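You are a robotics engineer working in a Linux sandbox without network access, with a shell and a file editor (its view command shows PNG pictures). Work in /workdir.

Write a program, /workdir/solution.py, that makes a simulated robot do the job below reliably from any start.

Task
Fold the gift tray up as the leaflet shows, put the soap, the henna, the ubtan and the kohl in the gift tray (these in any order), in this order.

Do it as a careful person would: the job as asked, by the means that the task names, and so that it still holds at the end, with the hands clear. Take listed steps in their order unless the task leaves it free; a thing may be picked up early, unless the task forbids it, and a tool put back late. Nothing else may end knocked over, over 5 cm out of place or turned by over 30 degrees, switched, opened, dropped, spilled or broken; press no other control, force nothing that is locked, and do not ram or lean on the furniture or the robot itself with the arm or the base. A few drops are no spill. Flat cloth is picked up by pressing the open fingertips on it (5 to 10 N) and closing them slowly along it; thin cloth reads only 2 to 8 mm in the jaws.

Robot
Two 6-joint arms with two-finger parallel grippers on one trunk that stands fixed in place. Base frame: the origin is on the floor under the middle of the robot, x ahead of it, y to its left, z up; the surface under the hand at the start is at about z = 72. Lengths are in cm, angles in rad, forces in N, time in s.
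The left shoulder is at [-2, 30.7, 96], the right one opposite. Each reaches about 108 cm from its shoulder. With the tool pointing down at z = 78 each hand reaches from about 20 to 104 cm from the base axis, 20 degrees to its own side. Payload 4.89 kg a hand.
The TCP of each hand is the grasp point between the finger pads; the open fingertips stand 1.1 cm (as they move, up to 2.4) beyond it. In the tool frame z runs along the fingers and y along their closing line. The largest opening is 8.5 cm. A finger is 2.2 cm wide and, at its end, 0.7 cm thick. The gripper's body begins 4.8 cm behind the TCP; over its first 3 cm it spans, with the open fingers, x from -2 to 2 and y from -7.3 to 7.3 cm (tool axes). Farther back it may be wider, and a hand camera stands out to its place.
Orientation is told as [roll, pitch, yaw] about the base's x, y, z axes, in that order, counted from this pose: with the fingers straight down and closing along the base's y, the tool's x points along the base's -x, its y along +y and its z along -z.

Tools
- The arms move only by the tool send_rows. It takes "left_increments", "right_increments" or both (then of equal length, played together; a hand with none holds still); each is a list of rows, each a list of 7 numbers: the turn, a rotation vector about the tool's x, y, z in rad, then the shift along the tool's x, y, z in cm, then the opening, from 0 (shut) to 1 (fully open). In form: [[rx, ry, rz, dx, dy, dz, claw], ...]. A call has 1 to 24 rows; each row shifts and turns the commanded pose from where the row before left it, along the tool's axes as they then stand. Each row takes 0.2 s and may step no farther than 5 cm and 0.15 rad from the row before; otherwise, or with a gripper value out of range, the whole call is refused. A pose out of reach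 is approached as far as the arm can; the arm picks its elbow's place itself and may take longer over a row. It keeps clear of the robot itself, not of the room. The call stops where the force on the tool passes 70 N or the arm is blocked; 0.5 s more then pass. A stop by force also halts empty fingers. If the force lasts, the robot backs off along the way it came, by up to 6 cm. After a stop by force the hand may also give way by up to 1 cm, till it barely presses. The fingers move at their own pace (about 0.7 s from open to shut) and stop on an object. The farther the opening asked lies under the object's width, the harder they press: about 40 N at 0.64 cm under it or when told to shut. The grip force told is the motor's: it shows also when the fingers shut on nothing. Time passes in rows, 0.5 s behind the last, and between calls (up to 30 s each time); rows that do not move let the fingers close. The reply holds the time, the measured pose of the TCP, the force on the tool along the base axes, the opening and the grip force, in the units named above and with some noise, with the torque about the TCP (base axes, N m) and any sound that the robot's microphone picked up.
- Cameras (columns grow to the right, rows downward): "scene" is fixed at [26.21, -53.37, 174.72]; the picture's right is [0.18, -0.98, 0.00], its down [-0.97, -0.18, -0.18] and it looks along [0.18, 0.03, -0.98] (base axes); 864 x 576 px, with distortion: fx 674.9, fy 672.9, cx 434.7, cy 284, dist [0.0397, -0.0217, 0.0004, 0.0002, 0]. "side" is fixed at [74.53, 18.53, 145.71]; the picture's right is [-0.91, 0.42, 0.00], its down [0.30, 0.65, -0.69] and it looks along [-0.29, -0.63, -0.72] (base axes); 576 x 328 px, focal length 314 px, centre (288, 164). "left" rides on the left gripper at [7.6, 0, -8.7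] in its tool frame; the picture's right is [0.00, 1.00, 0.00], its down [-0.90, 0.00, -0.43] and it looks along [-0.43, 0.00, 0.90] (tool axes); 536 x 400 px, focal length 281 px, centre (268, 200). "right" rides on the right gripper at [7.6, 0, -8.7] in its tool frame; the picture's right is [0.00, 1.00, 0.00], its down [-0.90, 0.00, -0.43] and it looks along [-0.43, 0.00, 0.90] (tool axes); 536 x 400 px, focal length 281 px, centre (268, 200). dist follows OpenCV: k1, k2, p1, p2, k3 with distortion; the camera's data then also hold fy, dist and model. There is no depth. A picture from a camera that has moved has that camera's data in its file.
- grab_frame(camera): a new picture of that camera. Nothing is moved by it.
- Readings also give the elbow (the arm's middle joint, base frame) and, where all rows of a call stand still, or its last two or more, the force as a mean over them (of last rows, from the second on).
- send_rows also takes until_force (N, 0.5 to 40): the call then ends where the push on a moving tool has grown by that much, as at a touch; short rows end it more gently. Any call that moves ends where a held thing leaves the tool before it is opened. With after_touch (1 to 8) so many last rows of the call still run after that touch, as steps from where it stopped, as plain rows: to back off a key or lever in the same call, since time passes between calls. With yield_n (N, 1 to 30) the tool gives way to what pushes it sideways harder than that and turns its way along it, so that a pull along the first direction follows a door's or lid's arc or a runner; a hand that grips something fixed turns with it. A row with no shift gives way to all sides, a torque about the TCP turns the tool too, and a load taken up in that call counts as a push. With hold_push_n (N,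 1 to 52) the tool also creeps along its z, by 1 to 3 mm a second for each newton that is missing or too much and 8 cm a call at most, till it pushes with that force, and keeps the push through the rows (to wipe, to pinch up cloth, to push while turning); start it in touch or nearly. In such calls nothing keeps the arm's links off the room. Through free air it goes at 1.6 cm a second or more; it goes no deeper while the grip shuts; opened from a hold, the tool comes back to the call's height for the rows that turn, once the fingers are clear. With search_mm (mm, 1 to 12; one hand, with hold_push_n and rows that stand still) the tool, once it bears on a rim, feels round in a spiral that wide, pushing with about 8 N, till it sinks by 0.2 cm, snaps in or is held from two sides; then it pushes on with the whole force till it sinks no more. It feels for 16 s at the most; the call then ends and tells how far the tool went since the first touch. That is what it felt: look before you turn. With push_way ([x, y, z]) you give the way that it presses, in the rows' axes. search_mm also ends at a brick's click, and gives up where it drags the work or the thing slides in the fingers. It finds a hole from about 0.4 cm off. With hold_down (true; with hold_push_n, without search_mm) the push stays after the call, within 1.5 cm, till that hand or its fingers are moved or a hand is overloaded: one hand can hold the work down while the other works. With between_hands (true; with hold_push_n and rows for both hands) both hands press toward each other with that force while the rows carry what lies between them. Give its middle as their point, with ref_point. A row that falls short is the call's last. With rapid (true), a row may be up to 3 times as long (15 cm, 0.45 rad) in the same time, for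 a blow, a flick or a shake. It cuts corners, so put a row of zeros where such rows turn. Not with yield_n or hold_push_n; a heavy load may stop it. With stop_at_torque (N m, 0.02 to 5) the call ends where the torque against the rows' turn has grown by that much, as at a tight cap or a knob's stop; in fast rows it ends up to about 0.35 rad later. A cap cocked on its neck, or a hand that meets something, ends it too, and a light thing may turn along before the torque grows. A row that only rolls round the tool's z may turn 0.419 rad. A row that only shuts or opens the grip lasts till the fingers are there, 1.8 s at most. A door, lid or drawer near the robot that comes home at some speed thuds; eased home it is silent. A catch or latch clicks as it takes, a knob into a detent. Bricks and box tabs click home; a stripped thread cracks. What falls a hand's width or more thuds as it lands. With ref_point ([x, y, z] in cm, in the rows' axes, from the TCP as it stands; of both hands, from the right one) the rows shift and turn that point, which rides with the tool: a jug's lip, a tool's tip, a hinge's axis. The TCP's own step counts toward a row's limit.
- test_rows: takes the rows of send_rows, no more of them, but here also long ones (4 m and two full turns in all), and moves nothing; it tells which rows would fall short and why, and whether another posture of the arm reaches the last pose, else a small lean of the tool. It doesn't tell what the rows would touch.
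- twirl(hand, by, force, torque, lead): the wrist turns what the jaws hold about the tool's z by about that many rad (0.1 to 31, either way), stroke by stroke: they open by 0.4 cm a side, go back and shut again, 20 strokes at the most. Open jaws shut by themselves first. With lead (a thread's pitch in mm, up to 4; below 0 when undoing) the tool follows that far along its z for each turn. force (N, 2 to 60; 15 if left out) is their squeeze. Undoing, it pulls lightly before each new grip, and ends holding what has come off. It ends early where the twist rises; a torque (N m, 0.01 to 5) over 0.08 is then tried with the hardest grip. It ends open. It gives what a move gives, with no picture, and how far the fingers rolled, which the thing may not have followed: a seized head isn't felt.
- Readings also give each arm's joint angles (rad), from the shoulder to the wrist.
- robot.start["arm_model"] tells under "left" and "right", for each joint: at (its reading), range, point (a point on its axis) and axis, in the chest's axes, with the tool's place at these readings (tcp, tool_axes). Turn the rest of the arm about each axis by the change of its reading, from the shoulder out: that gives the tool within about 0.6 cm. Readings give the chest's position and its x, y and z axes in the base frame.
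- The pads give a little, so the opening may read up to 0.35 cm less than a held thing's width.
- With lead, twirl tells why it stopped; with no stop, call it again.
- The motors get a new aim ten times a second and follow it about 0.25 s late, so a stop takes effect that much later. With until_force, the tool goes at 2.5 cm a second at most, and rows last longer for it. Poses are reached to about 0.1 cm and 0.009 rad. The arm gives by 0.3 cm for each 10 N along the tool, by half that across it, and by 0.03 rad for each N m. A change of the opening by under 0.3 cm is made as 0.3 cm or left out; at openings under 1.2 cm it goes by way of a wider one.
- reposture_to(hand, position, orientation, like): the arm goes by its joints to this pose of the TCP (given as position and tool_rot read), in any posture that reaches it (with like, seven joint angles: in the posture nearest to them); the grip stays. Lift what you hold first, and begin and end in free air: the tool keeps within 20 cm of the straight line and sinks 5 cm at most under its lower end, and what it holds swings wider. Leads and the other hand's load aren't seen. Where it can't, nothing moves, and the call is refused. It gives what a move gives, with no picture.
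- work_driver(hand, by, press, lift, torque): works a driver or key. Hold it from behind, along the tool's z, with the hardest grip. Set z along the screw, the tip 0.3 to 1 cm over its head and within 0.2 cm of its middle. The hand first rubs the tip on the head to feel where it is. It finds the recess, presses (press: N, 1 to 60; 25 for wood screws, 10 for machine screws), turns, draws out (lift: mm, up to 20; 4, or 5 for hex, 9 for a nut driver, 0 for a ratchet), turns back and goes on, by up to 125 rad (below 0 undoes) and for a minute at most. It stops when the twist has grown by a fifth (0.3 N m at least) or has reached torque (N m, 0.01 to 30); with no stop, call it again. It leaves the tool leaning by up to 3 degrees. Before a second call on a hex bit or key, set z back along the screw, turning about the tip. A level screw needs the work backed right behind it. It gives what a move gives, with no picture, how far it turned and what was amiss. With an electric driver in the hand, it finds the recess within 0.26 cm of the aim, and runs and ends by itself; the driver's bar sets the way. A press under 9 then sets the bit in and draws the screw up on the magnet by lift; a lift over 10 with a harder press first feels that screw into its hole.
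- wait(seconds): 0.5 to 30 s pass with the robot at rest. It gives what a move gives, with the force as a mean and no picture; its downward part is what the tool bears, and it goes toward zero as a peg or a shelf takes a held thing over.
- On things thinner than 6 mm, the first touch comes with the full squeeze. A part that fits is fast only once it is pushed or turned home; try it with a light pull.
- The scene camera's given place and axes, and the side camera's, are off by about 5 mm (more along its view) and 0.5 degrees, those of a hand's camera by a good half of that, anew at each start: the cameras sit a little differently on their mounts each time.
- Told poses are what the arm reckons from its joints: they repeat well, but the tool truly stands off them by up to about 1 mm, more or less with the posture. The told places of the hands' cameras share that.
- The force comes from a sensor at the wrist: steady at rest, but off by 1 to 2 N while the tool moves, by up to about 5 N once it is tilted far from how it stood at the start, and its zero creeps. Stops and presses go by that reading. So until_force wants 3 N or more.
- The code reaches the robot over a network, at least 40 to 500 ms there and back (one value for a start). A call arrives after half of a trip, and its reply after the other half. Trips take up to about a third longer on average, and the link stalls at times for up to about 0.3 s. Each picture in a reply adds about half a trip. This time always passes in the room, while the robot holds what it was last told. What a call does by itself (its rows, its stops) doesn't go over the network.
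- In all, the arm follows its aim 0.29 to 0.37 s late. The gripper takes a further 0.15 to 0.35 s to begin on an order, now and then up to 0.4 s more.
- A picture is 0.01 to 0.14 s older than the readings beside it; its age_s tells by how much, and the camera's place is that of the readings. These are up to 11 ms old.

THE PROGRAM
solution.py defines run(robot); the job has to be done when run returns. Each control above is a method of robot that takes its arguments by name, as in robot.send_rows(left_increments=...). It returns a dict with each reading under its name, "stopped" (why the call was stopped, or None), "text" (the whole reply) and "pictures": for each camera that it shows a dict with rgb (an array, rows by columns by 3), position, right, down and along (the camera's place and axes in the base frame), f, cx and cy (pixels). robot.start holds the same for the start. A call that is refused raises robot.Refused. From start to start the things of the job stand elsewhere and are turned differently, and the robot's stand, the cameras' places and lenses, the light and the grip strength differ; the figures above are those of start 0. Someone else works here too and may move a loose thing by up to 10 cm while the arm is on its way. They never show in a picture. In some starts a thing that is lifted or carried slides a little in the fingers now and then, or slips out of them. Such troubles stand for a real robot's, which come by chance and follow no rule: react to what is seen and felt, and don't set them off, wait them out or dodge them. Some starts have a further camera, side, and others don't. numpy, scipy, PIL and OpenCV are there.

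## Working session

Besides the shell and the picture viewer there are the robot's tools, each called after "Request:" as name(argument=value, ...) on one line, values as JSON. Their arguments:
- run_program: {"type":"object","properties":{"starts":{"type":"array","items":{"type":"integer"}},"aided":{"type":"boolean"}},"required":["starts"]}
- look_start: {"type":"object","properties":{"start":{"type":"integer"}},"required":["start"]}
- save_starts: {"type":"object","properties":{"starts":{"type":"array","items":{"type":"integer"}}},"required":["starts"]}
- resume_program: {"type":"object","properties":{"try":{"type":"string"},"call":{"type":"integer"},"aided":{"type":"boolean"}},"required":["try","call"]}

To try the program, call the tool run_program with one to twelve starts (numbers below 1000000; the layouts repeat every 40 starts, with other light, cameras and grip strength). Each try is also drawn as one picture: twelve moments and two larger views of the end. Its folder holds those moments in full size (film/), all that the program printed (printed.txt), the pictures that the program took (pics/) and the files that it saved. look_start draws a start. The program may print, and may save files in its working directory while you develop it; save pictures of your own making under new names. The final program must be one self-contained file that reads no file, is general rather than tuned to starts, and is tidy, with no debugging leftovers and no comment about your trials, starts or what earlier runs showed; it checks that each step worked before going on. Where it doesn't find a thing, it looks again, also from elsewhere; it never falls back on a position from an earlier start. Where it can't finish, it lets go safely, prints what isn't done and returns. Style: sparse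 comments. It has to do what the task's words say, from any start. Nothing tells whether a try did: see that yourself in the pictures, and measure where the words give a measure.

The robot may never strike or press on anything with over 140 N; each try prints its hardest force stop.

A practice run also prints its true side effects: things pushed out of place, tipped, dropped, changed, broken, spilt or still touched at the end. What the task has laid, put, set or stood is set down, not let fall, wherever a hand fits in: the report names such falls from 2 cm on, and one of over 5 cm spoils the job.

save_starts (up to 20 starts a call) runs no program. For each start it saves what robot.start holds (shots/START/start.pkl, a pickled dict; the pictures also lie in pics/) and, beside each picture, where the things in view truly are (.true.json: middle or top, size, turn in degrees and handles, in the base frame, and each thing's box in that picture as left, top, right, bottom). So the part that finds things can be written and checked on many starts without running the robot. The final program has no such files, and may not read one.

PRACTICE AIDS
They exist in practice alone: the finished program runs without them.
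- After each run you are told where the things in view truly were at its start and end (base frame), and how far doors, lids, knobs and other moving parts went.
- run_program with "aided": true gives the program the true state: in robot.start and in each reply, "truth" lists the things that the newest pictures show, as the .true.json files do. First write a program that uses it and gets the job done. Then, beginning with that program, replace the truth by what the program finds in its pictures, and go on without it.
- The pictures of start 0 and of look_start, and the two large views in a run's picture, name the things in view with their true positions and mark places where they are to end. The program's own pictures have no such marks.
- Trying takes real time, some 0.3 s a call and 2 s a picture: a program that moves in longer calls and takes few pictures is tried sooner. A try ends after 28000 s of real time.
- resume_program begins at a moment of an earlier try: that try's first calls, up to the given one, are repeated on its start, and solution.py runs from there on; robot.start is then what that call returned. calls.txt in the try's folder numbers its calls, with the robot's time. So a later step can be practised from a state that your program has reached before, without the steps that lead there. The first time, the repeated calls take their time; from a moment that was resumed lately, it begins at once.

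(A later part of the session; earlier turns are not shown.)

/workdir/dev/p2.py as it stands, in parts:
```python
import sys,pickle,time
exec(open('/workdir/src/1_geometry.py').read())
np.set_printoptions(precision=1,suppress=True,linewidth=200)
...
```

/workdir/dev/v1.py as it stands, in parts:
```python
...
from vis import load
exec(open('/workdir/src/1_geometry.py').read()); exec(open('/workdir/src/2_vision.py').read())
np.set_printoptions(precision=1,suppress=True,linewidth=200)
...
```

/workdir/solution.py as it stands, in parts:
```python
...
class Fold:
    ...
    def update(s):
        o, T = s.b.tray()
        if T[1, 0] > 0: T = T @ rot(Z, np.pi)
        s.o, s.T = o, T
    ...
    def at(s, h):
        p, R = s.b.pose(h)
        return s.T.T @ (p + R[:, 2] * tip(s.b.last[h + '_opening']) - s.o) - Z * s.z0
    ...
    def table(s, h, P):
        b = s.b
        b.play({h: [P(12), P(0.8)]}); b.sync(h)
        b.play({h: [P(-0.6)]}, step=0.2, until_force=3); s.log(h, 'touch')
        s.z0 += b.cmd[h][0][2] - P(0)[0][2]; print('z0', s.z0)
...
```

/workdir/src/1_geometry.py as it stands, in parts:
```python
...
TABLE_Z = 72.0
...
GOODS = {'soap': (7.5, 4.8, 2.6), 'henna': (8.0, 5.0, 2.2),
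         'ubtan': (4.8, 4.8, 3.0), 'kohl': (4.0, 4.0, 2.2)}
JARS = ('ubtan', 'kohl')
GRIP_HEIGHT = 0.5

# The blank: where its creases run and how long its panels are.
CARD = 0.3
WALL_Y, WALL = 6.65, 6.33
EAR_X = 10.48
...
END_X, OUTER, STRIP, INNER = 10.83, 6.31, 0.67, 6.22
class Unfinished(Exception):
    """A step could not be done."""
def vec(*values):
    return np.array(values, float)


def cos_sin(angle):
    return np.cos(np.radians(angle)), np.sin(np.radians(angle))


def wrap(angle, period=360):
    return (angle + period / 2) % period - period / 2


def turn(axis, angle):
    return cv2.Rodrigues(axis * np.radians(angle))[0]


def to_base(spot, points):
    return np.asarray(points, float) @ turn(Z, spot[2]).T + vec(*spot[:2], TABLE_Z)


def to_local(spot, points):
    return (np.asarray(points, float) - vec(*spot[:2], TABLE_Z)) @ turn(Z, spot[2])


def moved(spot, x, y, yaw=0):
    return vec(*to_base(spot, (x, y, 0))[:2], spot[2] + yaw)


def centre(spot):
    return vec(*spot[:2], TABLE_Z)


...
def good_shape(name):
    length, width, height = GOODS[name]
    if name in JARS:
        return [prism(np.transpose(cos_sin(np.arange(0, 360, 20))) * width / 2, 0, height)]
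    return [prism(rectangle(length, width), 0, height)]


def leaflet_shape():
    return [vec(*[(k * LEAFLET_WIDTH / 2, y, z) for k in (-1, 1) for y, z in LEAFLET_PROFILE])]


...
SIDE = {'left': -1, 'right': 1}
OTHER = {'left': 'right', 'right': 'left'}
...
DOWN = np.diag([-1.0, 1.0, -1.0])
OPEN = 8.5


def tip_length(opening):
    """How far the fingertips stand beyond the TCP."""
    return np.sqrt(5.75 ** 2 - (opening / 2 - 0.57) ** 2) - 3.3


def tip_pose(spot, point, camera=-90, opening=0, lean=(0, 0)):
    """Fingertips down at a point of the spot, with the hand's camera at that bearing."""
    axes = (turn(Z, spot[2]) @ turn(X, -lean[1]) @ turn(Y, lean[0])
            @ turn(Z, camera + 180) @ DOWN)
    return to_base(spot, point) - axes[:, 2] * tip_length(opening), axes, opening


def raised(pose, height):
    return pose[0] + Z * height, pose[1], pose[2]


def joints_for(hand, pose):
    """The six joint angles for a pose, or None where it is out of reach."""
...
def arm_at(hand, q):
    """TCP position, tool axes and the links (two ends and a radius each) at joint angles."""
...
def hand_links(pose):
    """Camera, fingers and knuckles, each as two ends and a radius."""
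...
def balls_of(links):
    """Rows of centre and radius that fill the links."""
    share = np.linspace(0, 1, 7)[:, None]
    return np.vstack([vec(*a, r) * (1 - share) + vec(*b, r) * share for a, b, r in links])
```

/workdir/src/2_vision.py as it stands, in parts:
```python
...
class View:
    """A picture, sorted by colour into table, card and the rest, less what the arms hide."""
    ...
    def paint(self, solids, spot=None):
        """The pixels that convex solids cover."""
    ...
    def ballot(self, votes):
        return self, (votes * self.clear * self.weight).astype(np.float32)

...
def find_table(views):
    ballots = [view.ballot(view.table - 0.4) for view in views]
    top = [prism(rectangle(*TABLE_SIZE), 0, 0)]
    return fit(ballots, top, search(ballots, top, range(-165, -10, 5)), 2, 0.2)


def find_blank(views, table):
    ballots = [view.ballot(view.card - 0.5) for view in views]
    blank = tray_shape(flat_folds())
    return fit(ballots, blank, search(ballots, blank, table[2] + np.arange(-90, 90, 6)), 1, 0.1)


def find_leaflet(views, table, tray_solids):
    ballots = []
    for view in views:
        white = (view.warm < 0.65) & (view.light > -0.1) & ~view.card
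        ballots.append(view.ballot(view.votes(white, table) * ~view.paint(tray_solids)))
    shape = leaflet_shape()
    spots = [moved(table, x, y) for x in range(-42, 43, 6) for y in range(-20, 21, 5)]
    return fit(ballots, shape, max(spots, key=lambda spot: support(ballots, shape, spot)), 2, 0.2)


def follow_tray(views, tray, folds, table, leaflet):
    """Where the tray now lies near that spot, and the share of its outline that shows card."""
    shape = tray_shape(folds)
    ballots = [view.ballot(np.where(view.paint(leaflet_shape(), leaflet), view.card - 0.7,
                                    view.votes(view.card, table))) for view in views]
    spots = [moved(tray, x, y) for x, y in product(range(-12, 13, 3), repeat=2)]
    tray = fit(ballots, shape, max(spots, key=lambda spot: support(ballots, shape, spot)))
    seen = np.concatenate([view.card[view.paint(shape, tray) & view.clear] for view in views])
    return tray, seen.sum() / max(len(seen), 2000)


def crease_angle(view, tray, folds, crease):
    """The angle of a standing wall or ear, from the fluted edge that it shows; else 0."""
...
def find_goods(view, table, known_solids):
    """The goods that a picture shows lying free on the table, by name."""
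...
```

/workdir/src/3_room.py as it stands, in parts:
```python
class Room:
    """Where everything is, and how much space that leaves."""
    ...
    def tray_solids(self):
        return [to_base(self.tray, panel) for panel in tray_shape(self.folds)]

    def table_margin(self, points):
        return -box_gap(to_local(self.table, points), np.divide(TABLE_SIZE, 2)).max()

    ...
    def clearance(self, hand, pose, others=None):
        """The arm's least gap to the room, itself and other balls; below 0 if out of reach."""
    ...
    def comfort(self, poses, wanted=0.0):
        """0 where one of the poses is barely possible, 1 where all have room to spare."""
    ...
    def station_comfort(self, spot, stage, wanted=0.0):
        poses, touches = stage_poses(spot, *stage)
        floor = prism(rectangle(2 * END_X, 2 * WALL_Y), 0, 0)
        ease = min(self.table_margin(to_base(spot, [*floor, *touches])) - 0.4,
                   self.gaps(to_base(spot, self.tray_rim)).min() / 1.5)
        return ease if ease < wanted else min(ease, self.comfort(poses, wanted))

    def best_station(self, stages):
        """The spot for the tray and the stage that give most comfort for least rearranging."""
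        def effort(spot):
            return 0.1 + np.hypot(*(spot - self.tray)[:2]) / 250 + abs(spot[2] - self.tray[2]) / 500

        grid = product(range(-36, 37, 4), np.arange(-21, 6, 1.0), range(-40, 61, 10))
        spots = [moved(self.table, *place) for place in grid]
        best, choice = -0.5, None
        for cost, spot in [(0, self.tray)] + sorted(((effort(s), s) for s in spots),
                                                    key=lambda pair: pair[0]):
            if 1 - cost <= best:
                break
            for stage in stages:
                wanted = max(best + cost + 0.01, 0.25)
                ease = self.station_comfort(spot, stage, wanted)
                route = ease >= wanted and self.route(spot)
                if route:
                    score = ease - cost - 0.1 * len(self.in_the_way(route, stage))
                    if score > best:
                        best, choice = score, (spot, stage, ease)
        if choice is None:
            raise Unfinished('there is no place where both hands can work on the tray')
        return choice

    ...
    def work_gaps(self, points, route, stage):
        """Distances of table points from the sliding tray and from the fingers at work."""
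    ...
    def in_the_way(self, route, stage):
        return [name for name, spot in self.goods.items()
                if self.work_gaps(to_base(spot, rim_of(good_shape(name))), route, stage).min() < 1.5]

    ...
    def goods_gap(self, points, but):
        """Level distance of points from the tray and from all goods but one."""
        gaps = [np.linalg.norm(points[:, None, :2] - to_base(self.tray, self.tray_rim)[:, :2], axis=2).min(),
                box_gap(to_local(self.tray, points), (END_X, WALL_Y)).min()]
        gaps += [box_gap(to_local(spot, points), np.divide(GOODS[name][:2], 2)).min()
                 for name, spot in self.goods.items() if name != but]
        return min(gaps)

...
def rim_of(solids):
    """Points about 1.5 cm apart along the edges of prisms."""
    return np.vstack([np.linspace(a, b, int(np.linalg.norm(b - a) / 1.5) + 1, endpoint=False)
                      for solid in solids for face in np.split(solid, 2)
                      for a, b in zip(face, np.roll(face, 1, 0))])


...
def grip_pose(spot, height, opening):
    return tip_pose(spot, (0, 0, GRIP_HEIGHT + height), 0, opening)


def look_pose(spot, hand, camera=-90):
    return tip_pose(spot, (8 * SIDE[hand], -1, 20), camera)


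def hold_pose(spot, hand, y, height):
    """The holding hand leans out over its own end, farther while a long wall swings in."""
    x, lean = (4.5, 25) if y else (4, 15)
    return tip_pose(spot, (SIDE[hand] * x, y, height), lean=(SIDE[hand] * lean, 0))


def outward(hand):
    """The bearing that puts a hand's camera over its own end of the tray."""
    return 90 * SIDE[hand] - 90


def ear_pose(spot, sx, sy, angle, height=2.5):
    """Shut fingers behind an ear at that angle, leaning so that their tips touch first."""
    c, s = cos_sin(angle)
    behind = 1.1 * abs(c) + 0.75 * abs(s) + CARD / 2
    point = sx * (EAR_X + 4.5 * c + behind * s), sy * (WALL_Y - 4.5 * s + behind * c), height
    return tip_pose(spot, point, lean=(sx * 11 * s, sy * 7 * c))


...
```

```bash
cd /workdir && python - <<'EOF'
s=open('src/3_room.py').read()
s=s.replace("""        grid = product(range(-36""","""        for stage in stages:
            ease = self.station_comfort(self.tray, stage)
            if ease > 0.65:
                return self.tray, stage, ease
        grid = product(range(-36""")
open('src/3_room.py','w').write(s)
EOF
cat > src/4_arms.py <<'EOF'
class Stopped(Exception):
    """A move met something, or the hand lost what it held."""


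class Arms:
    """Moves one hand at a time and takes the pictures."""

    REST = {'left': vec(48, 38, -90), 'right': vec(38, -72, -135)}

    def __init__(self, robot, room):
        self.robot, self.room, self.reading = robot, room, robot.start
        self.aim = {hand: self.pose(hand) for hand in SIDE}
        self.camera_error = {hand: np.zeros(3) for hand in SIDE}

    def pose(self, hand):
        axes = Rotation.from_euler('xyz', self.reading[hand + '_tool_rot']).as_matrix() @ DOWN
        opening = np.clip(self.reading[hand + '_opening'], 0, OPEN)
        return vec(*self.reading[hand + '_position']), axes, opening

    def tip(self, hand):
        position, axes, opening = self.pose(hand)
        return position + axes[:, 2] * tip_length(opening)

    def force(self, hand):
        return vec(*self.reading[hand + '_wrist_force'])

    def joints(self, hand):
        return np.delete(self.reading[hand + '_joint angles'], 2)

    def links(self, hand):
        return arm_at(hand, self.joints(hand))[2] + hand_links(self.pose(hand))

    def view(self, camera):
        picture = self.robot.grab_frame(camera=camera)['pictures'][camera]
        links = self.links('left') + self.links('right')
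        if camera not in SIDE:
            return View(picture, links, weight=0.3)
        return View(picture, links, shift=-self.pose(camera)[1] @ self.camera_error[camera])

    def wait(self, seconds):
        self.reading = self.robot.wait(seconds=seconds)

    def aim_here(self, hand):
        self.aim[hand] = (*self.pose(hand)[:2], self.aim[hand][2])

    def rows(self, hand, poses, step):
        """Rows through the poses, each with the aim it leaves; rounding is carried on."""
        position, axes, opening = self.aim[hand]
        for goal in poses:
            start = position, axes, opening
            swing = Rotation.from_matrix(axes.T @ goal[1]).as_rotvec()
            count = int(max(np.linalg.norm(goal[0] - position) / step,
                            np.linalg.norm(swing) / 0.14)) + 1
            for share in np.arange(1, count + 1) / count:
                shift = ((start[0] + (goal[0] - start[0]) * share - position) @ axes).round(2)
                spin = Rotation.from_matrix(axes.T @ start[1]) * Rotation.from_rotvec(swing * share)
                spin = spin.as_rotvec().round(3)
                opening = start[2] + (goal[2] - start[2]) * share
                position = position + axes @ shift
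                axes = axes @ Rotation.from_rotvec(spin).as_matrix()
                row = vec(*spin, *shift, np.clip(opening / OPEN, 0, 1)).tolist()
                yield row, (position, axes, opening)

    def feel(self, hand, poses, step=4.5, **options):
        """Goes through the poses and tells whether something stopped the hand."""
        plan = list(self.rows(hand, poses, step))
        for first in range(0, len(plan), 24):
            rows, aims = zip(*plan[first:first + 24])
            self.reading = self.robot.send_rows(**{hand + '_increments': list(rows)}, **options)
            self.aim[hand] = aims[-1]
            if self.reading['stopped']:
                for either in SIDE:
                    self.aim_here(either)
                return True
        return False

    def move(self, hand, poses, step=4.5, **options):
        if self.feel(hand, poses, step, **options):
            raise Stopped(self.reading['stopped'])

    def lift(self, hand, height):
        self.move(hand, [raised(self.aim[hand], height)])

    def set_opening(self, hand, opening):
        self.move(hand, [(*self.aim[hand][:2], opening)])

    def travel(self, hand, goal):
        """Goes through free air, by way of higher places where the short way is barred."""
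        start, others = self.aim[hand], balls_of(self.links(OTHER[hand]))
        gaps = [self.room.clearance(hand, pose, others) for pose in (start, goal)]
        if gaps[1] < -0.5:
            raise Stopped('the pose is out of reach or too tight')
        if np.abs(goal[0] - start[0]).max() < 0.02 and np.allclose(goal[1], start[1], atol=0.005) \
                and abs(goal[2] - start[2]) < 0.05:
            return
        detours = [[]] + [[at_height(start, z), at_height(goal, z)] for z in (18, 26, 34)]
        detours.append([at_height(start, 34), self.rest_pose(hand, goal[2]), at_height(goal, 34)])
        for detour in detours:
            path = joint_path(hand, [start, *detour, goal])
            if path and all(self.room.clearance(hand, pose, others) > min(2.5, *gaps) - 0.5
                            for pose in path):
                self.move(hand, path, 4.9)
                if np.linalg.norm(self.pose(hand)[0] - goal[0]) > 1.5:
                    self.aim_here(hand)
                    raise Stopped('the arm fell short')
                return
        raise Stopped('there is no free way')

    def rest_pose(self, hand, opening):
        return tip_pose(self.REST[hand], (0, 0, 32), -90, opening)

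    def rest(self, hand):
        self.travel(hand, self.rest_pose(hand, self.aim[hand][2]))


def at_height(pose, height):
    return raised(pose, max(0, TABLE_Z + height - pose[0][2]))


def joint_path(hand, poses):
    """Poses in between, even in the joints and in height; none if one is out of reach."""
    path, angles = [], [joints_for(hand, pose) for pose in poses]
    if any(q is None for q in angles):
        return path
    for a, b, qa, qb in zip(poses, poses[1:], angles, angles[1:]):
        count = int(max(np.linalg.norm(b[0] - a[0]) / 3.8, np.abs(qb - qa).max() / 0.13)) + 1
        for share in np.arange(1, count + 1) / count:
            position, axes, _ = arm_at(hand, qa + (qb - qa) * share)
            position[2] = a[0][2] + (b[0][2] - a[0][2]) * share
            path.append((position, axes, a[2] + (b[2] - a[2]) * share))
    return path


EOF
cat > src/5_bench.py <<'EOF'
class Bench:
    """Looks at the table and moves the tray and the goods about on it."""

    def __init__(self, robot):
        self.room = Room()
        self.arms = Arms(robot, self.room)
        self.fixed_cameras = [name for name in robot.start['pictures'] if name not in SIDE]
        self.table_views = []
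        self.calibrated = set()
        self.holder = self.stage = None

    def overview(self, x):
        """A picture from a hand high over that part of the table, where one gets there."""
        for hand, y in product(('left', 'right') if x < -25 else ('right', 'left'), (-12, -4, -20)):
            pose = tip_pose(self.room.table, (x, y, 32), -90, OPEN)
            if self.room.comfort([(hand, pose)]) > 0.3:
                self.arms.rest(OTHER[hand])
                self.arms.travel(hand, pose)
                return [self.arms.view(hand)]
        return []

    def survey(self):
        """Finds the table, the tray, the leaflet and the goods that lie on the table."""
        room, arms = self.room, self.arms
        for x in (0, -30, 30):
            if room.table is None:
                self.table_views = [arms.view(name) for name in (*self.fixed_cameras, *SIDE)]
                room.table = find_table(self.table_views)
            here = 0 if room.tray is None else to_local(room.table, centre(room.tray))[0]
            views = self.overview(x or here) + [arms.view(name) for name in self.fixed_cameras]
            if len(self.table_views) < 10:
                self.table_views += views
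                room.table = find_table(self.table_views)
            near = find_blank(views, room.table) if room.tray is None else room.tray
            tray, share = follow_tray(views, near, room.folds, room.table, room.leaflet)
            if share > 0.7:
                break
        else:
            raise Unfinished('the gift tray was not found')
        room.tray = tray
        room.leaflet = find_leaflet(views, room.table, room.tray_solids())
        for view in reversed(views):
            self.note_goods(view)

    def note_goods(self, view):
        """Updates the goods from a picture, forgets those that are gone, and names the seen."""
        room = self.room
        known = room.tray_solids() + [to_base(room.leaflet, leaflet_shape()[0])]
        for name, spot in list(room.goods.items()):
            place = view.paint(good_shape(name), spot)
            if place.sum() > 150 and (view.table & view.clear)[place].mean() > 0.9:
                del room.goods[name]
        found = find_goods(view, room.table, known)
        room.goods.update({name: spot for name, (_, spot) in found.items()})
        return list(found)

    def seek(self, names):
        """Looks from place to place until these goods are found."""
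        for place in (*self.fixed_cameras, -40, 35, 0, -20, 20, 50, -55):
            if all(name in self.room.goods for name in names):
                break
            fixed = place in self.fixed_cameras
            for view in [self.arms.view(place)] if fixed else self.overview(place):
                self.note_goods(view)

    def track(self, view):
        """Updates the tray from a picture and tells how far it has moved."""
        room = self.room
        tray, share = follow_tray([view], room.tray, room.folds, room.table, room.leaflet)
        if share < 0.6:
            raise Stopped('the tray is not where it was')
        room.tray, change = tray, tray - room.tray
        return np.linalg.norm(change * (1, 1, 0.2))

    def look(self, hand):
        """A picture of the tray from that hand; the first time, its camera is also trued."""
        arms, room = self.arms, self.room
        while hand not in self.calibrated:
            places, axes = [], []
            for camera in (outward(hand), -90):
                arms.travel(hand, look_pose(room.tray, hand, camera))
                self.track(arms.view(hand))
                places.append(room.tray[:2])
                axes.append(arms.pose(hand)[1][:2, :2])
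            error = np.linalg.solve(axes[0] - axes[1], places[0] - places[1])
            if np.linalg.norm(error) > 1.2:
                raise Stopped('the tray moved between two looks')
            arms.camera_error[hand][:2] = error
            self.calibrated.add(hand)
        arms.travel(hand, look_pose(room.tray, hand))
        return arms.view(hand)

    def holds(self, hand, y):
        wanted = hold_pose(self.room.tray, hand, y, CARD)[0]
        return (self.holder == hand and self.arms.force(hand)[2] > 35
                and np.linalg.norm(self.arms.pose(hand)[0] - wanted) < 1.3)

    def hold(self, hand, y):
        arms, tray = self.arms, self.room.tray
        self.let_go()
        arms.travel(hand, hold_pose(tray, hand, y, 10))
        arms.move(hand, [hold_pose(tray, hand, y, 1)], until_force=15)
        self.holder = hand
        press = dict(hold_push_n=46, hold_down=True, push_way=(-arms.aim[hand][1][2]).tolist())
        arms.move(hand, [arms.aim[hand]] * 6, **press)
        arms.aim_here(hand)
        # Giving way to the side force leaves all of the table's friction for the folding.
        position, axes, opening = arms.aim[hand]
        arms.move(hand, [(position + arms.force(hand) * (1, 1, 0) / STIFFNESS, axes, opening)] * 3,
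                  **press)

    def let_go(self):
        hand, self.holder = self.holder, None
        if hand:
            self.arms.lift(hand, 10)
            self.arms.aim_here(hand)

    def back_off(self):
        """Takes both hands straight up from whatever they were at."""
        arms = self.arms
        for hand in SIDE:
            if hand != self.holder:
                arms.feel(hand, [at_height(arms.aim[hand], 17)], 1.5)
        self.let_go()
        self.stage = None

    def take_station(self, stages):
        """Brings the tray to where one of the stages can be done, with the goods out of the way."""
        room = self.room
        self.let_go()
        self.survey()
        goal, stage, ease = room.best_station(stages)
        for _ in range(16):
            there = room.station_comfort(room.tray, stage) > 0.6 * ease
            route = [room.tray] if there else room.route(goal)
            if not route:
                goal, stage, ease = room.best_station(stages)
            elif room.in_the_way(route, stage):
                self.set_aside(room.in_the_way(route, stage)[0], route, stage)
            elif there:
                self.stage = stage
                return
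            else:
                self.slide_tray(route)
        raise Stopped('the tray did not come to its place')

    def slide_tray(self, route):
        """Presses open fingertips on the tray's floor and takes it part of the way."""
        arms, room = self.arms, self.room

        def press(spot, x, height):
            return tip_pose(spot, (x, 0, height), -90, OPEN)

        def reach(hand, x):
            eases = [room.comfort([(hand, press(spot, x, z)) for z in (0, 16)]) for spot in route[:10]]
            return np.clip(np.minimum.accumulate(eases), 0, 0.5)

        hand, x = max(product(SIDE, (0, -2, 2)), key=lambda way: np.sqrt(reach(*way)).sum())
        leg = route[1:(reach(hand, x) > 0.1).sum()]
        arms.rest(OTHER[hand])
        arms.travel(hand, press(room.tray, x, 16))
        if self.track(arms.view(hand)) > 1.5:
            return
        arms.move(hand, [press(room.tray, x, 1)], until_force=12)
        arms.move(hand, [press(room.tray, x, -0.15)], 0.3)
        arms.move(hand, [press(spot, x, -0.15) for spot in leg], 1.2)
        arms.lift(hand, 16)
        room.tray = leg[-1] if leg else room.tray
        view = arms.view(hand)
        self.track(view)
        self.note_goods(view)

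    def pick(self, name):
        """Takes a thing from the table and tells with which hand."""
        arms, room = self.arms, self.room
        width = GOODS[name][1]
        for _ in range(6):
            self.seek([name])
            if name not in room.goods:
                raise Stopped(f'the {name} was not found')
            grips = room.grips(name, room.goods[name])
            if not grips:
                self.draw_out(name)
                continue
            _, hand, spot = grips[0]
            arms.rest(OTHER[hand])
            arms.travel(hand, grip_pose(spot, 11, OPEN))
            for height in (4, 0):
                if name not in self.note_goods(arms.view(hand)):
                    room.goods.pop(name, None)
                    break
                change = room.goods[name] - spot
                change[2] = 0 if name in JARS else wrap(change[2], 180)
                if np.linalg.norm(change * (1, 1, 0.1)) > 1.2:
                    break
                spot = spot + change
                if height:
                    arms.move(hand, [grip_pose(spot, height, OPEN)], 1.5)
                    continue
                arms.move(hand, [grip_pose(spot, 4, width + 2)] * 3)
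                arms.move(hand, [grip_pose(spot, 0.2, width + 2)], 0.4, until_force=6)
                arms.set_opening(hand, width - 0.35)
                if arms.reading[hand + '_finger_force'] > 5:
                    arms.move(hand, [raised(arms.aim[hand], 8.5)], 2)
                    del room.goods[name]
                    return hand
                arms.set_opening(hand, width + 2)
                arms.lift(hand, 11)
            arms.move(hand, [at_height(arms.aim[hand], 12.5)])
        raise Stopped(f'the {name} could not be gripped')

    def set_down(self, hand, name, spot, floor):
        """Lowers the held thing until it stands and lets go; comes back up if it meets something."""
        arms = self.arms
        grip = arms.aim[hand][2]
        arms.travel(hand, grip_pose(spot, 8.5, grip))
        if not arms.feel(hand, [grip_pose(spot, floor + 1, grip)], 0.4, until_force=5):
            arms.feel(hand, [grip_pose(spot, floor - 0.35, grip)], 0.15, until_force=5)
        down = arms.tip(hand)[2] - TABLE_Z - GRIP_HEIGHT - floor < 1.5
        if down:
            arms.set_opening(hand, GOODS[name][1] + 0.6)
        arms.move(hand, [at_height(arms.aim[hand], 11)], 1.2)
        return down

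    def set_aside(self, name, route, stage):
        room = self.room
        self.seek([name])
        origin = room.goods[name]
        hand = self.pick(name)
        places = vec(*[moved(room.table, x, y) for x in range(-54, 51, 4) for y in range(-22, 21, 4)])
        gaps = room.work_gaps(places * (1, 1, 0), route, stage)
        merit = 3 * np.minimum(gaps, 25) - np.hypot(*(places - origin)[:, :2].T)
        rim = rim_of(good_shape(name))
        for index, yaw in product(np.argsort(-merit), (-90, -45, -135)):
            spot = places[index] + (0, 0, yaw)
            if (gaps[index] > 7 and room.goods_gap(to_base(spot, rim), name) > 4
                    and room.comfort([(hand, grip_pose(spot, z, OPEN)) for z in (0, 11)]) > 0.6):
                self.arms.travel(hand, grip_pose(spot, 11, self.arms.aim[hand][2]))
                self.note_goods(self.arms.view(hand))
                if room.goods_gap(to_base(spot, rim), name) > 3 and self.set_down(hand, name, spot, 0):
                    room.goods[name] = spot
                    return
        self.set_down(hand, name, origin, 0)
        raise Unfinished(f'there is no free place for the {name}')

    def draw_out(self, name):
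        """Draws a thing that no hand can grip to a better place, with a fingertip on its top."""
        arms, room = self.arms, self.room
        start, top = room.goods[name], GOODS[name][2]
        rim = rim_of(good_shape(name))
        least = min(1.5, room.goods_gap(to_base(start, rim), name), room.gaps(to_base(start, rim)).min())

        def free(spot):
            points = to_base(spot, rim)
            return (min(room.goods_gap(points, name), room.gaps(points).min()) > least - 0.3
                    and room.table_margin(centre(spot)) > 4)

        for length, tilt in product((6, 10, 14, 18, 22, 26), (0, 20, 35, 50)):
            for hand, bearing in product(SIDE, range(0, 360, 15)):
                way = vec(*cos_sin(bearing), 0) * length
                first, last = (tip_pose(vec(*spot[:2], bearing), (0, 0, top + 1.1 * cos_sin(tilt)[1]),
                                        -90, 0, (tilt, 0)) for spot in (start, start + way))
                poses = [(hand, raised(pose, z)) for pose in (first, last) for z in (0, 8)]
                if (room.comfort(poses, 0.3) >= 0.3
                        and all(free(spot) for spot in np.linspace(start, start + way, 12))
                        and any(grip[0] > 0.6 for grip in room.grips(name, start + way))):
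                    arms.rest(OTHER[hand])
                    arms.travel(hand, raised(first, 8))
                    self.note_goods(arms.view(hand))
                    if np.hypot(*(room.goods.get(name, start + 9) - start)[:2]) > 0.6:
                        return
                    arms.move(hand, [raised(first, 1)], until_force=6)
                    arms.feel(hand, [raised(first, -1.2)], 0.15, until_force=3)
                    position, axes, _ = raised(arms.aim[hand], -0.1)
                    arms.move(hand, [(position, axes, 0), (position + way, axes, 0)], 0.8)
                    arms.lift(hand, 8)
                    room.goods[name] = start + way
                    self.note_goods(arms.view(hand))
                    return
        raise Unfinished(f'the {name} is out of reach')


EOF
cat > src/6_job.py <<'EOF'
class Job:
    """The leaflet's steps and the packing, each checked and repeated where it failed."""

    def __init__(self, robot):
        self.bench = Bench(robot)
        self.arms, self.room = self.bench.arms, self.bench.room
        self.overfold = {}

    def attempt(self, what, step, *arguments):
        for _ in range(6):
            try:
                if step(*arguments):
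                    return
            except Stopped:
                self.bench.back_off()
        raise Unfinished(what)

    def fold(self):
        for sy in (-1, 1):
            self.attempt('a long wall does not stand', self.raise_wall, sy)
        first = self.bench.stage[1]
        for hand in (first, OTHER[first]):
            for sy in (-1, 1):
                self.attempt('an ear is not turned in', self.turn_ear, hand, sy)
            self.attempt('an end wall is not locked', self.close_end, hand)

    def prepare(self, stages, y):
        """Gets the tray to a station and held down there; tells which hand is free to fold."""
        bench = self.bench
        for _ in range(4):
            if bench.stage not in stages or self.room.station_comfort(self.room.tray, bench.stage) < 0.05:
                bench.take_station(stages)
                self.arms.rest(OTHER[bench.stage[1]])
                bench.track(bench.look(bench.stage[1]))
                continue
            hand = bench.stage[1]
            if bench.holds(OTHER[hand], y):
                return hand
            bench.hold(OTHER[hand], y)
            bench.track(bench.look(hand))
        raise Stopped('the tray could not be held down')

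    def measure(self, hand, crease):
        """Looks how far a wall or an ear stays folded."""
        room, view = self.room, self.bench.look(hand)
        for _ in range(2):
            for key in dict.fromkeys([(0, crease[1]), crease]):
                room.folds[key] = crease_angle(view, room.tray, room.folds, key)[0]
            self.bench.track(view)
        return room.folds[crease]

    def next_overfold(self, crease, first):
        """Card keeps only a share of a fold, so one that fell short is bent farther."""
        rest = self.room.folds[crease]
        last = self.overfold.get(crease, first)
        self.overfold[crease] = min(last * 86 / rest, last + 20, 172) if rest > 50 else last
        return self.overfold[crease]

    def prise(self, hand, crease, out, length, camera, angle):
        """Lifts a flat panel by its cut edge with the inner face of one open finger.

        Tells where the crease truly lies, or None if the edge slipped off.
        """
        arms, tray = self.arms, self.room.tray
        way = turn(Z, tray[2]) @ out

        def pad(u, z):
            point = crease + out * (u - 4.265) + Z * (z + 0.24)
            return tip_pose(tray, point, camera, OPEN, 2.8 * out[:2])

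        def arc(a, radius):
            c, s = cos_sin(a)
            return pad(radius * c + CARD / 2 * s, radius * s + CARD / 2 * (1 - c))

        arms.travel(hand, pad(length + 0.9, 10))
        arms.move(hand, [pad(length + 0.9, 0.8)], until_force=12)
        touched = arms.feel(hand, [pad(length + 0.9, -0.6)], 0.2, until_force=3)
        level = arms.pose(hand)[0][2] - pad(0, 0)[0][2]
        if not touched or abs(level) > 0.4:
            raise Stopped('the finger did not come down on the table')
        crease = crease + Z * level
        radius = length - 0.3
        for _ in range(5):
            arms.move(hand, [pad(radius, -0.1)], 0.25)
            push = arms.force(hand) @ way
            if push > 10:
                break
            radius -= min(0.45, (12 - push) / STIFFNESS)
        else:
            raise Stopped('the finger did not meet the edge')
        error = radius + (arms.pose(hand)[0] - arms.aim[hand][0]) @ way + 0.05 - length
        crease, radius = crease + out * error, radius - error
        # The long end flap bows at its inner creases and so grows shorter.
        bow = 0.45 if length > WALL else 0
        arms.move(hand, [arc(t * angle, radius - t * bow) for t in np.linspace(0, 1, 14) ** 1.5])
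        held = np.linalg.norm(arms.force(hand)) > 2.5
        arms.wait(3)
        arms.move(hand, [arc(t * angle, radius - t * bow * 0.67) for t in (0.8, 0.6, 0.45)]
                  + [arc(0.45 * angle, length + 1.2)], 0.7)
        return crease if held or bow else None

    def raise_wall(self, sy):
        hand = self.prepare([('walls', hand) for hand in SIDE], -1.8 * sy)
        arms, tray, k = self.arms, self.room.tray, SIDE[hand]
        crease, rest = vec(3.5 * k, sy * WALL_Y, 0), self.room.folds[0, sy]

        def side(u, z):
            return tip_pose(tray, crease + (1.5 * k, sy * (u + 1.1), z))

        def arc(a):
            radius = np.interp(a, (0, 45, 90), (5.7, 5.5, 4.9))
            c, s = cos_sin(a)
            return side(radius * c + CARD / 2 * s, radius * s + CARD / 2 * (1 - c) - 0.1)

        if rest:
            arms.travel(hand, side(7, 10))
        else:
            crease = self.prise(hand, crease, sy * Y, WALL, outward(hand), 33)
            arms.move(hand, [at_height(arms.aim[hand], 7)], 2)
            if crease is None:
                self.bench.track(self.bench.look(hand))
                return False
            arms.travel(hand, side(7, 5))
        over = self.next_overfold((0, sy), 146)
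        arms.move(hand, [side(7, 0.3)], until_force=12)
        arms.move(hand, [arc(a) for a in np.linspace(2, over, 23)])
        arms.wait(8)
        arms.move(hand, [arc(a) for a in np.linspace(over, 70, 8)] + [side(2.5, 5), side(2.5, 12)])
        return self.measure(hand, (0, sy)) > 79

    def turn_ear(self, hand, sy):
        self.prepare([('end', hand)], 0)
        arms, tray, sx = self.arms, self.room.tray, SIDE[hand]
        over = self.next_overfold((sx, sy), 148)
        arms.travel(hand, ear_pose(tray, sx, sy, -45, 10))
        arms.move(hand, [ear_pose(tray, sx, sy, -45)], until_force=12)
        arms.move(hand, [ear_pose(tray, sx, sy, a) for a in np.linspace(-35, over, 20)],
                  until_force=15)
        arms.wait(7)
        arms.move(hand, [ear_pose(tray, sx, sy, a) for a in np.linspace(over, 70, 7)]
                  + [ear_pose(tray, sx, sy, 70, 12)])
        return self.measure(hand, (sx, sy)) > 72

    def close_end(self, hand):
        self.prepare([('end', hand)], 0)
        arms, room, k = self.arms, self.room, SIDE[hand]
        tray = room.tray
        crease = self.prise(hand, vec(k * END_X, 0, 0), k * X, OUTER + STRIP + INNER, -90, 25)

        def tip(u, z, camera=outward(hand), opening=0):
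            return tip_pose(tray, crease + (k * u, 0, z), camera, opening)

        def jaws(outer, z, opening):
            return tip(outer - opening / 2, z, -90, opening)

        def upright(a):
            radius = np.interp(a, (0, 30, 60, 90), (12.5, 12, 11.2, 10.6))
            c, s = cos_sin(a)
            return tip(1.1 + radius * c + CARD / 2 * s, radius * s + CARD / 2 * (1 - c))

        def rolled(a):
            (c, s), (half_c, half_s) = cos_sin(a), cos_sin(a / 2)
            return tip(1.1 - STRIP * half_s - 3.5 * s + CARD / 2 * c,
                       OUTER + STRIP * half_c + 3.5 * c + CARD / 2 * (1 + s))

        arms.move(hand, [tip(12, 8, -90, OPEN)])
        arms.travel(hand, tip(15.2, 8))
        arms.move(hand, [tip(15.2, 0.3)], until_force=12)
        arms.move(hand, [upright(a) for a in np.linspace(1, 90, 21)])
        arms.move(hand, [rolled(a) for a in np.linspace(0, 90, 14)])
        arms.move(hand, [tip(-2.87, 7.08, -90, opening) for opening in (0, 2, 4)]
                  + [jaws(0.9, 7.08, 5.4)] * 4)
        pinch = ((0.9, 6, 5.4), (0.3, 5.5, 5), (0.2, 4.5, 4.4), (0.2, 3.6, 3.6), (0.2, 3, 2.8),
                 (0.2, 2.6, 2), (0.2, 2.4, 1.4), (0.15, 2.4, 0.6))
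        arms.move(hand, [jaws(*stop) for stop in pinch for _ in range(6)])
        layers = arms.pose(hand)[2]
        # Pushing down in the pinch starts the tabs in their slots; a press on top seats them.
        arms.move(hand, [jaws(0.05, 1, 0.6)], 0.15)
        arms.move(hand, [jaws(1.5, 1.4, 3.6)] * 5 + [jaws(1.5, 10, 3.6)], 2)
        arms.move(hand, [tip(-0.5, 10, -90)] * 5 + [tip(-0.5, 7.2, -90)])
        arms.feel(hand, [tip(-0.5, 4.9, -90)], 0.15, until_force=28)
        arms.lift(hand, 6)
        room.folds[k, 0] = (90, 90, 90)
        room.folds[k, -1] = room.folds[k, 1] = 90
        room.folds[0, -1] = room.folds[0, 1] = 88
        self.bench.track(self.bench.look(hand))
        return True

    def pack(self):
        for name in PLACES:
            self.attempt(f'the {name} is not in the tray', self.put_in, name)

    def put_in(self, name):
        bench, arms, room = self.bench, self.arms, self.room
        if bench.stage != ('pack', 'right'):
            bench.take_station([('pack', 'right')])
        hand = bench.pick(name)
        grip = arms.aim[hand][2]
        arms.travel(hand, tip_pose(room.tray, (0, 4, 18), -90, grip))
        bench.track(arms.view(hand))
        x, y, yaw = PLACES[name]
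        spots = [moved(room.tray, x, y, yaw + flip) for flip in (0, 180)]
        spot = max(spots, key=lambda spot: room.comfort([(hand, grip_pose(spot, 0, grip))]))
        return bench.set_down(hand, name, spot, CARD)


def run(robot):
    job = Job(robot)
    try:
        job.bench.survey()
        job.bench.seek(GOODS)
        job.fold()
        job.pack()
    except Unfinished as reason:
        print('Not done:', reason)
    job.bench.back_off()
EOF
python - <<'EOF'
s=open('/workdir/src/1_geometry.py').read()
s=s.replace("GRIP_HEIGHT = 0.5\n","""GRIP_HEIGHT = 0.5
# Spots in the tray, in an order that leaves room for the fingers and the knuckles.
PLACES = {'kohl': (-0.3, 4.1, -90), 'henna': (4.8, 0.1, -33.5),
          'ubtan': (0.5, -3.7, -97), 'soap': (-5.1, 0, -27)}
""").replace("OPEN = 8.5\n","OPEN = 8.5\nSTIFFNESS = 25.0\n")
open('/workdir/src/1_geometry.py','w').write(s)
s=open('/workdir/src/2_vision.py').read()
s=s.replace("""    ballots = [view.ballot(np.where(view.paint(leaflet_shape(), leaflet), view.card - 0.7,
                                    view.votes(view.card, table))) for view in views]
""","""    ballots = []
    for view in views:
        votes = view.votes(view.card, table)
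        if leaflet is not None:
            votes = np.where(view.paint(leaflet_shape(), leaflet), view.card - 0.7, votes)
        ballots.append(view.ballot(votes))
""")
open('/workdir/src/2_vision.py','w').write(s)
EOF
cat > dev/tail.py <<'EOF'


# ---- development tail ----
import builtins, traceback, time
np.set_printoptions(precision=2, suppress=True, linewidth=200)
TRUTH = {}; FRESH = {}; NOW = [0, 0]
def log(*a):
    with open('log.txt', 'a') as f: builtins.print(f'[{NOW[0]} {NOW[1]:.0f}s]', *a, file=f)
class Spy:
    def __init__(s, r): s.r = r; s.start = r.start; s.Refused = r.Refused; s.note(r.start)
    def note(s, rep):
        if rep.get('truth') and rep.get('pictures'):
            FRESH.clear(); FRESH.update({t['name']: t for t in rep['truth']}); TRUTH.update(FRESH)
        NOW[1] = rep.get('t', NOW[1])
        for l in rep.get('text', '').split('\n'):
            if any(w in l.lower() for w in ('click', 'thud', 'sound', 'heard', 'crack')): log('SOUND', l[:200])
    def __getattr__(s, n):
        def call(**kw):
            rep = getattr(s.r, n)(**kw); NOW[0] += 1; s.note(rep)
            if n == 'send_rows':
                h = 'left' if 'left_increments' in kw else 'right'
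                with open('moves.txt', 'a') as f:
                    R = JOB[0].room.tray if JOB and JOB[0].room.tray is not None else vec(0, 0, 0); g = OTHER[h]
                    ax = Rotation.from_euler('xyz', rep[h + '_tool_rot']).as_matrix() @ DOWN
                    fr = [x for x in traceback.extract_stack() if x.name not in ('call', 'feel', 'move', 'wrapped')][-1]
                    builtins.print(NOW[0], fr.name, fr.lineno, h[0], 'tip', to_local(R, vec(*rep[h + '_position']) + ax[:, 2] * tip_length(min(8.5, rep[h + '_opening']))), 'F', (vec(*rep[h + '_wrist_force']) @ turn(Z, R[2])).round(1), 'w', rep[h + '_opening'], rep[h + '_finger_force'], 'oF', (vec(*rep[g + '_wrist_force']) @ turn(Z, R[2])).round(0), (rep['stopped'] or '')[:60], file=f)
            return rep
        return call
JOB = []
def spy(cls, name, after=None):
    f = getattr(cls, name)
    def wrapped(self, *a, **kw):
        try: r = f(self, *a, **kw)
        except Stopped as e:
            if not hasattr(e, 'told'): e.told = 1; log('STOPPED in', name, [x.name + str(x.lineno) for x in traceback.extract_tb(e.__traceback__)][1:], str(e)[:200])
            raise
        if after: after(self, r, *a)
        return r
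    setattr(cls, name, wrapped)
def err(spot, name):
    t = FRESH.get(name)
    return t and vec(*(spot[:2] - t['centre'][:2]), 0 if name in JARS else wrap(spot[2] - t['yaw'], 180)).round(1).tolist()
def angles():
    return ' '.join(f"{''.join(w[0] for w in n.split()[2:])}={t['now']:.0f}" for n, t in sorted(FRESH.items()) if abs(t.get('now', 0)) > 0.5)
loc = lambda r, s: vec(*to_local(r.table, centre(s))[:2], s[2] - r.table[2]).round(1).tolist()
def on_track(s, r, v):
    e = err(s.room.tray, 'gift tray')
    if r > 0.6 or e and max(abs(e[0]), abs(e[1])) > 0.35: log('  track moved %.1f err' % r, e)
spy(Bench, 'track', on_track)
spy(Bench, 'look', lambda s, r, h: (h, 1) in SEEN or SEEN.add((h, 1)) or log('camera', h, s.arms.camera_error[h])); SEEN = set()
spy(Room, 'best_station', lambda s, r, st: log('station', r[1], 'stay' if r[0] is s.tray else (loc(s, s.tray), loc(s, r[0])), 'ease %.2f' % r[2], 'goods', ''.join(n[0] for n in s.goods)))
spy(Bench, 'slide_tray', lambda s, r, route: log('slid to', loc(s.room, s.room.tray)))
spy(Bench, 'pick', lambda s, r, n: log('picked', n, r, s.arms.reading[r + '_opening'], s.arms.reading[r + '_finger_force']))
spy(Bench, 'set_down', lambda s, r, h, n, spot, fl: log('set', n, r, spot.round(1), fl))
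spy(Bench, 'draw_out', lambda s, r, n: log('drew', n, s.room.goods.get(n)))
for n in ('survey', 'hold', 'take_station', 'seek', 'back_off'): spy(Bench, n)
spy(Job, 'prise', lambda s, r, h, c, *a: log('prise', h, None if r is None else r - c))
spy(Job, 'measure', lambda s, r, h, c: log('measure', c, 'over %.0f' % s.overfold[c], r, 'wall', s.room.folds[0, c[1]], '|', angles()))
spy(Job, 'close_end', lambda s, r, h: log('end', h, r, angles()))
for n in ('raise_wall', 'turn_ear', 'put_in'): spy(Job, n)
spy(Job, '__init__', lambda s, r, robot: JOB.append(s))
real_run = run
def run(robot):
    try: real_run(Spy(robot)); log('END')
    except BaseException: log(traceback.format_exc()[-1500:])
def print(*a): log(*a)
EOF
cat > dev/build.sh <<'EOF'
#!/bin/bash
cd /workdir; cat src/*.py $(for a in "$@"; do echo dev/$a.py; done) > solution.py; python -c "import ast;ast.parse(open('/workdir/solution.py').read())"
EOF
cat > dev/log.sh <<'EOF'
#!/bin/bash
# log.sh N [grep pattern] : logs of the last N runs
cd /workdir; for d in $(ls -d runs/* | tail -${1:-1}); do echo "== $d"; grep -E "${2:-.}" $d/log.txt | sed 's/  */ /g; s/\[ /[/g; s/ \]/]/g; s/np.float64//g' | cut -c1-330; done
EOF
chmod +x dev/*.sh; dev/build.sh tail
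```

```text
(no output)
```

Request:
run_program(starts=[14], aided=true)

```text
start 14: the program ran to its end; ended at 1 s after 4 calls; force stops 0; side effects: none; picture: runs/038_start14/film.png
truly, at the start (base frame, cm): gift tray middle [54.1, -7.4, 72.1], turned -31.0 degrees; soap middle [46.5, 28.2, 73.3], turned 17.0 degrees; gift tray inside top [54.3, -7.0, 72.3], turned -31.0 degrees; henna middle [88.0, -24.8, 73.1], turned -87.0 degrees; ubtan middle [35.3, 22.7, 73.5], turned 168.0 degrees; kohl middle [79.7, -30.6, 73.1], turned -107.0 degrees; leaflet middle [76.6, 9.7, 85.3], turned -54.0 degrees; gift tray right front ear middle [60.8, -22.6, 72.1], turned to 0.0 degrees (shut 90.0, open 0.0); gift tray right outer wall middle [66.2, -14.5, 72.1], turned to 0.0 degrees (shut 90.0, open 0.0); gift tray right wall top middle [69.2, -16.3, 72.1], turned to 0.0 degrees (shut 90.0, open 0.0); gift tray right inner wall middle [72.1, -18.0, 72.1], turned to 0.0 degrees (shut 90.0, open 0.0); gift tray front wall middle [49.1, -15.8, 72.1], turned to 0.0 degrees (shut 90.0, open 0.0); gift tray left back ear middle [47.4, 7.8, 72.1], turned to 0.0 degrees (shut 90.0, open 0.0); gift tray back wall middle [59.1, 1.1, 72.1], turned to 0.0 degrees (shut 90.0, open 0.0); gift tray right back ear middle [70.7, -5.9, 72.1], turned to 0.0 degrees (shut 90.0, open 0.0); gift tray left outer wall middle [42.1, -0.3, 72.1], turned to 0.0 degrees (shut 90.0, open 0.0)
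truly, at the end (base frame, cm): gift tray middle [54.1, -7.4, 72.1], turned -31.0 degrees; soap middle [46.5, 28.2, 73.3], turned 17.0 degrees; gift tray inside top [54.3, -7.0, 72.3], turned -31.0 degrees; henna middle [88.0, -24.8, 73.1], turned -87.0 degrees; ubtan middle [35.3, 22.7, 73.5], turned 168.0 degrees; kohl middle [79.7, -30.6, 73.1], turned -107.0 degrees; leaflet middle [76.6, 9.7, 85.3], turned -54.0 degrees; gift tray right front ear middle [60.8, -22.6, 72.1], turned to 0.0 degrees (shut 90.0, open 0.0); gift tray right outer wall middle [66.2, -14.5, 72.1], turned to 0.0 degrees (shut 90.0, open 0.0); gift tray right wall top middle [69.2, -16.3, 72.1], turned to 0.0 degrees (shut 90.0, open 0.0); gift tray right inner wall middle [72.1, -18.0, 72.1], turned to 0.0 degrees (shut 90.0, open 0.0); gift tray front wall middle [49.1, -15.8, 72.1], turned to 0.0 degrees (shut 90.0, open 0.0); gift tray left back ear middle [47.4, 7.8, 72.1], turned to 0.0 degrees (shut 90.0, open 0.0); gift tray back wall middle [59.1, 1.1, 72.1], turned to 0.0 degrees (shut 90.0, open 0.0); gift tray right back ear middle [70.7, -5.9, 72.1], turned to 0.0 degrees (shut 90.0, open 0.0); gift tray left outer wall middle [42.1, -0.3, 72.1], turned to 0.0 degrees (shut 90.0, open 0.0)
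truly, parts that move: gift tray right front ear turns from 90 (shut) to 0 (open) degrees: 0 at the start, 0 to 0 on the way, 0 at the end; gift tray right outer wall turns from 90 (shut) to 0 (open) degrees: 0 at the start, 0 to 0 on the way, 0 at the end; gift tray right wall top turns from 90 (shut) to 0 (open) degrees: 0 at the start, 0 to 0 on the way, 0 at the end; gift tray right inner wall turns from 90 (shut) to 0 (open) degrees: 0 at the start, 0 to 0 on the way, 0 at the end; gift tray front wall turns from 90 (shut) to 0 (open) degrees: 0 at the start, 0 to 0 on the way, 0 at the end; gift tray left back ear turns from 90 (shut) to 0 (open) degrees: 0 at the start, 0 to 0 on the way, 0 at the end; gift tray back wall turns from 90 (shut) to 0 (open) degrees: 0 at the start, 0 to 0 on the way, 0 at the end; gift tray right back ear turns from 90 (shut) to 0 (open) degrees: 0 at the start, 0 to 0 on the way, 0 at the end
```

```bash
cd /workdir && dev/log.sh
```

```text
== runs/038_start14
[4 0s] Traceback (most recent call last):
 File "solution.py", line 1323, in run
 try: real_run(Spy(robot)); log('END')
 ~~~~~~~~^^^^^^^^^^^^
 File "solution.py", line 1253, in run
 job.bench.survey()
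 ~~~~~~~~~~~~~~~~^^
 File "solution.py", line 1292, in wrapped
 try: r = f(self, *a, **kw)
 ~^^^^^^^^^^^^^^^^
 File "solution.py", line 791, in survey
 views = self.overview(x or here) + [arms.view(name) for name in self.fixed_cameras]
 ~~~~~~~~~~~~~^^^^^^^^^^^
 File "solution.py", line 777, in overview
 if self.room.comfort([(hand, pose)]) > 0.3:
 ~~~~~~~~~~~~~~~~~^^^^^^^^^^^^^^^^
 File "solution.py", line 463, in comfort
 ease = min(ease, self.clearance(hand, pose) / 3)
 ~~~~~~~~~~~~~~^^^^^^^^^^^^
 File "solution.py", line 450, in clearance
 gap = min((self.gaps(balls[:, :3]) - balls[:, 3]).min(),
 ~~~~~~~~~^^^^^^^^^^^^^^
 File "solution.py", line 434, in gaps
 x, y, z = to_local(self.leaflet, points).T
 ~~~~~~~~^^^^^^^^^^^^^^^^^^^^^^
 File "solution.py", line 60, in to_local
 return (np.asarray(points, float) - vec(*spot[:2], TABLE_Z)) @ turn(Z, spot[2])
 ~~~~^^^^
TypeError: 'NoneType' object is not subscriptable
```

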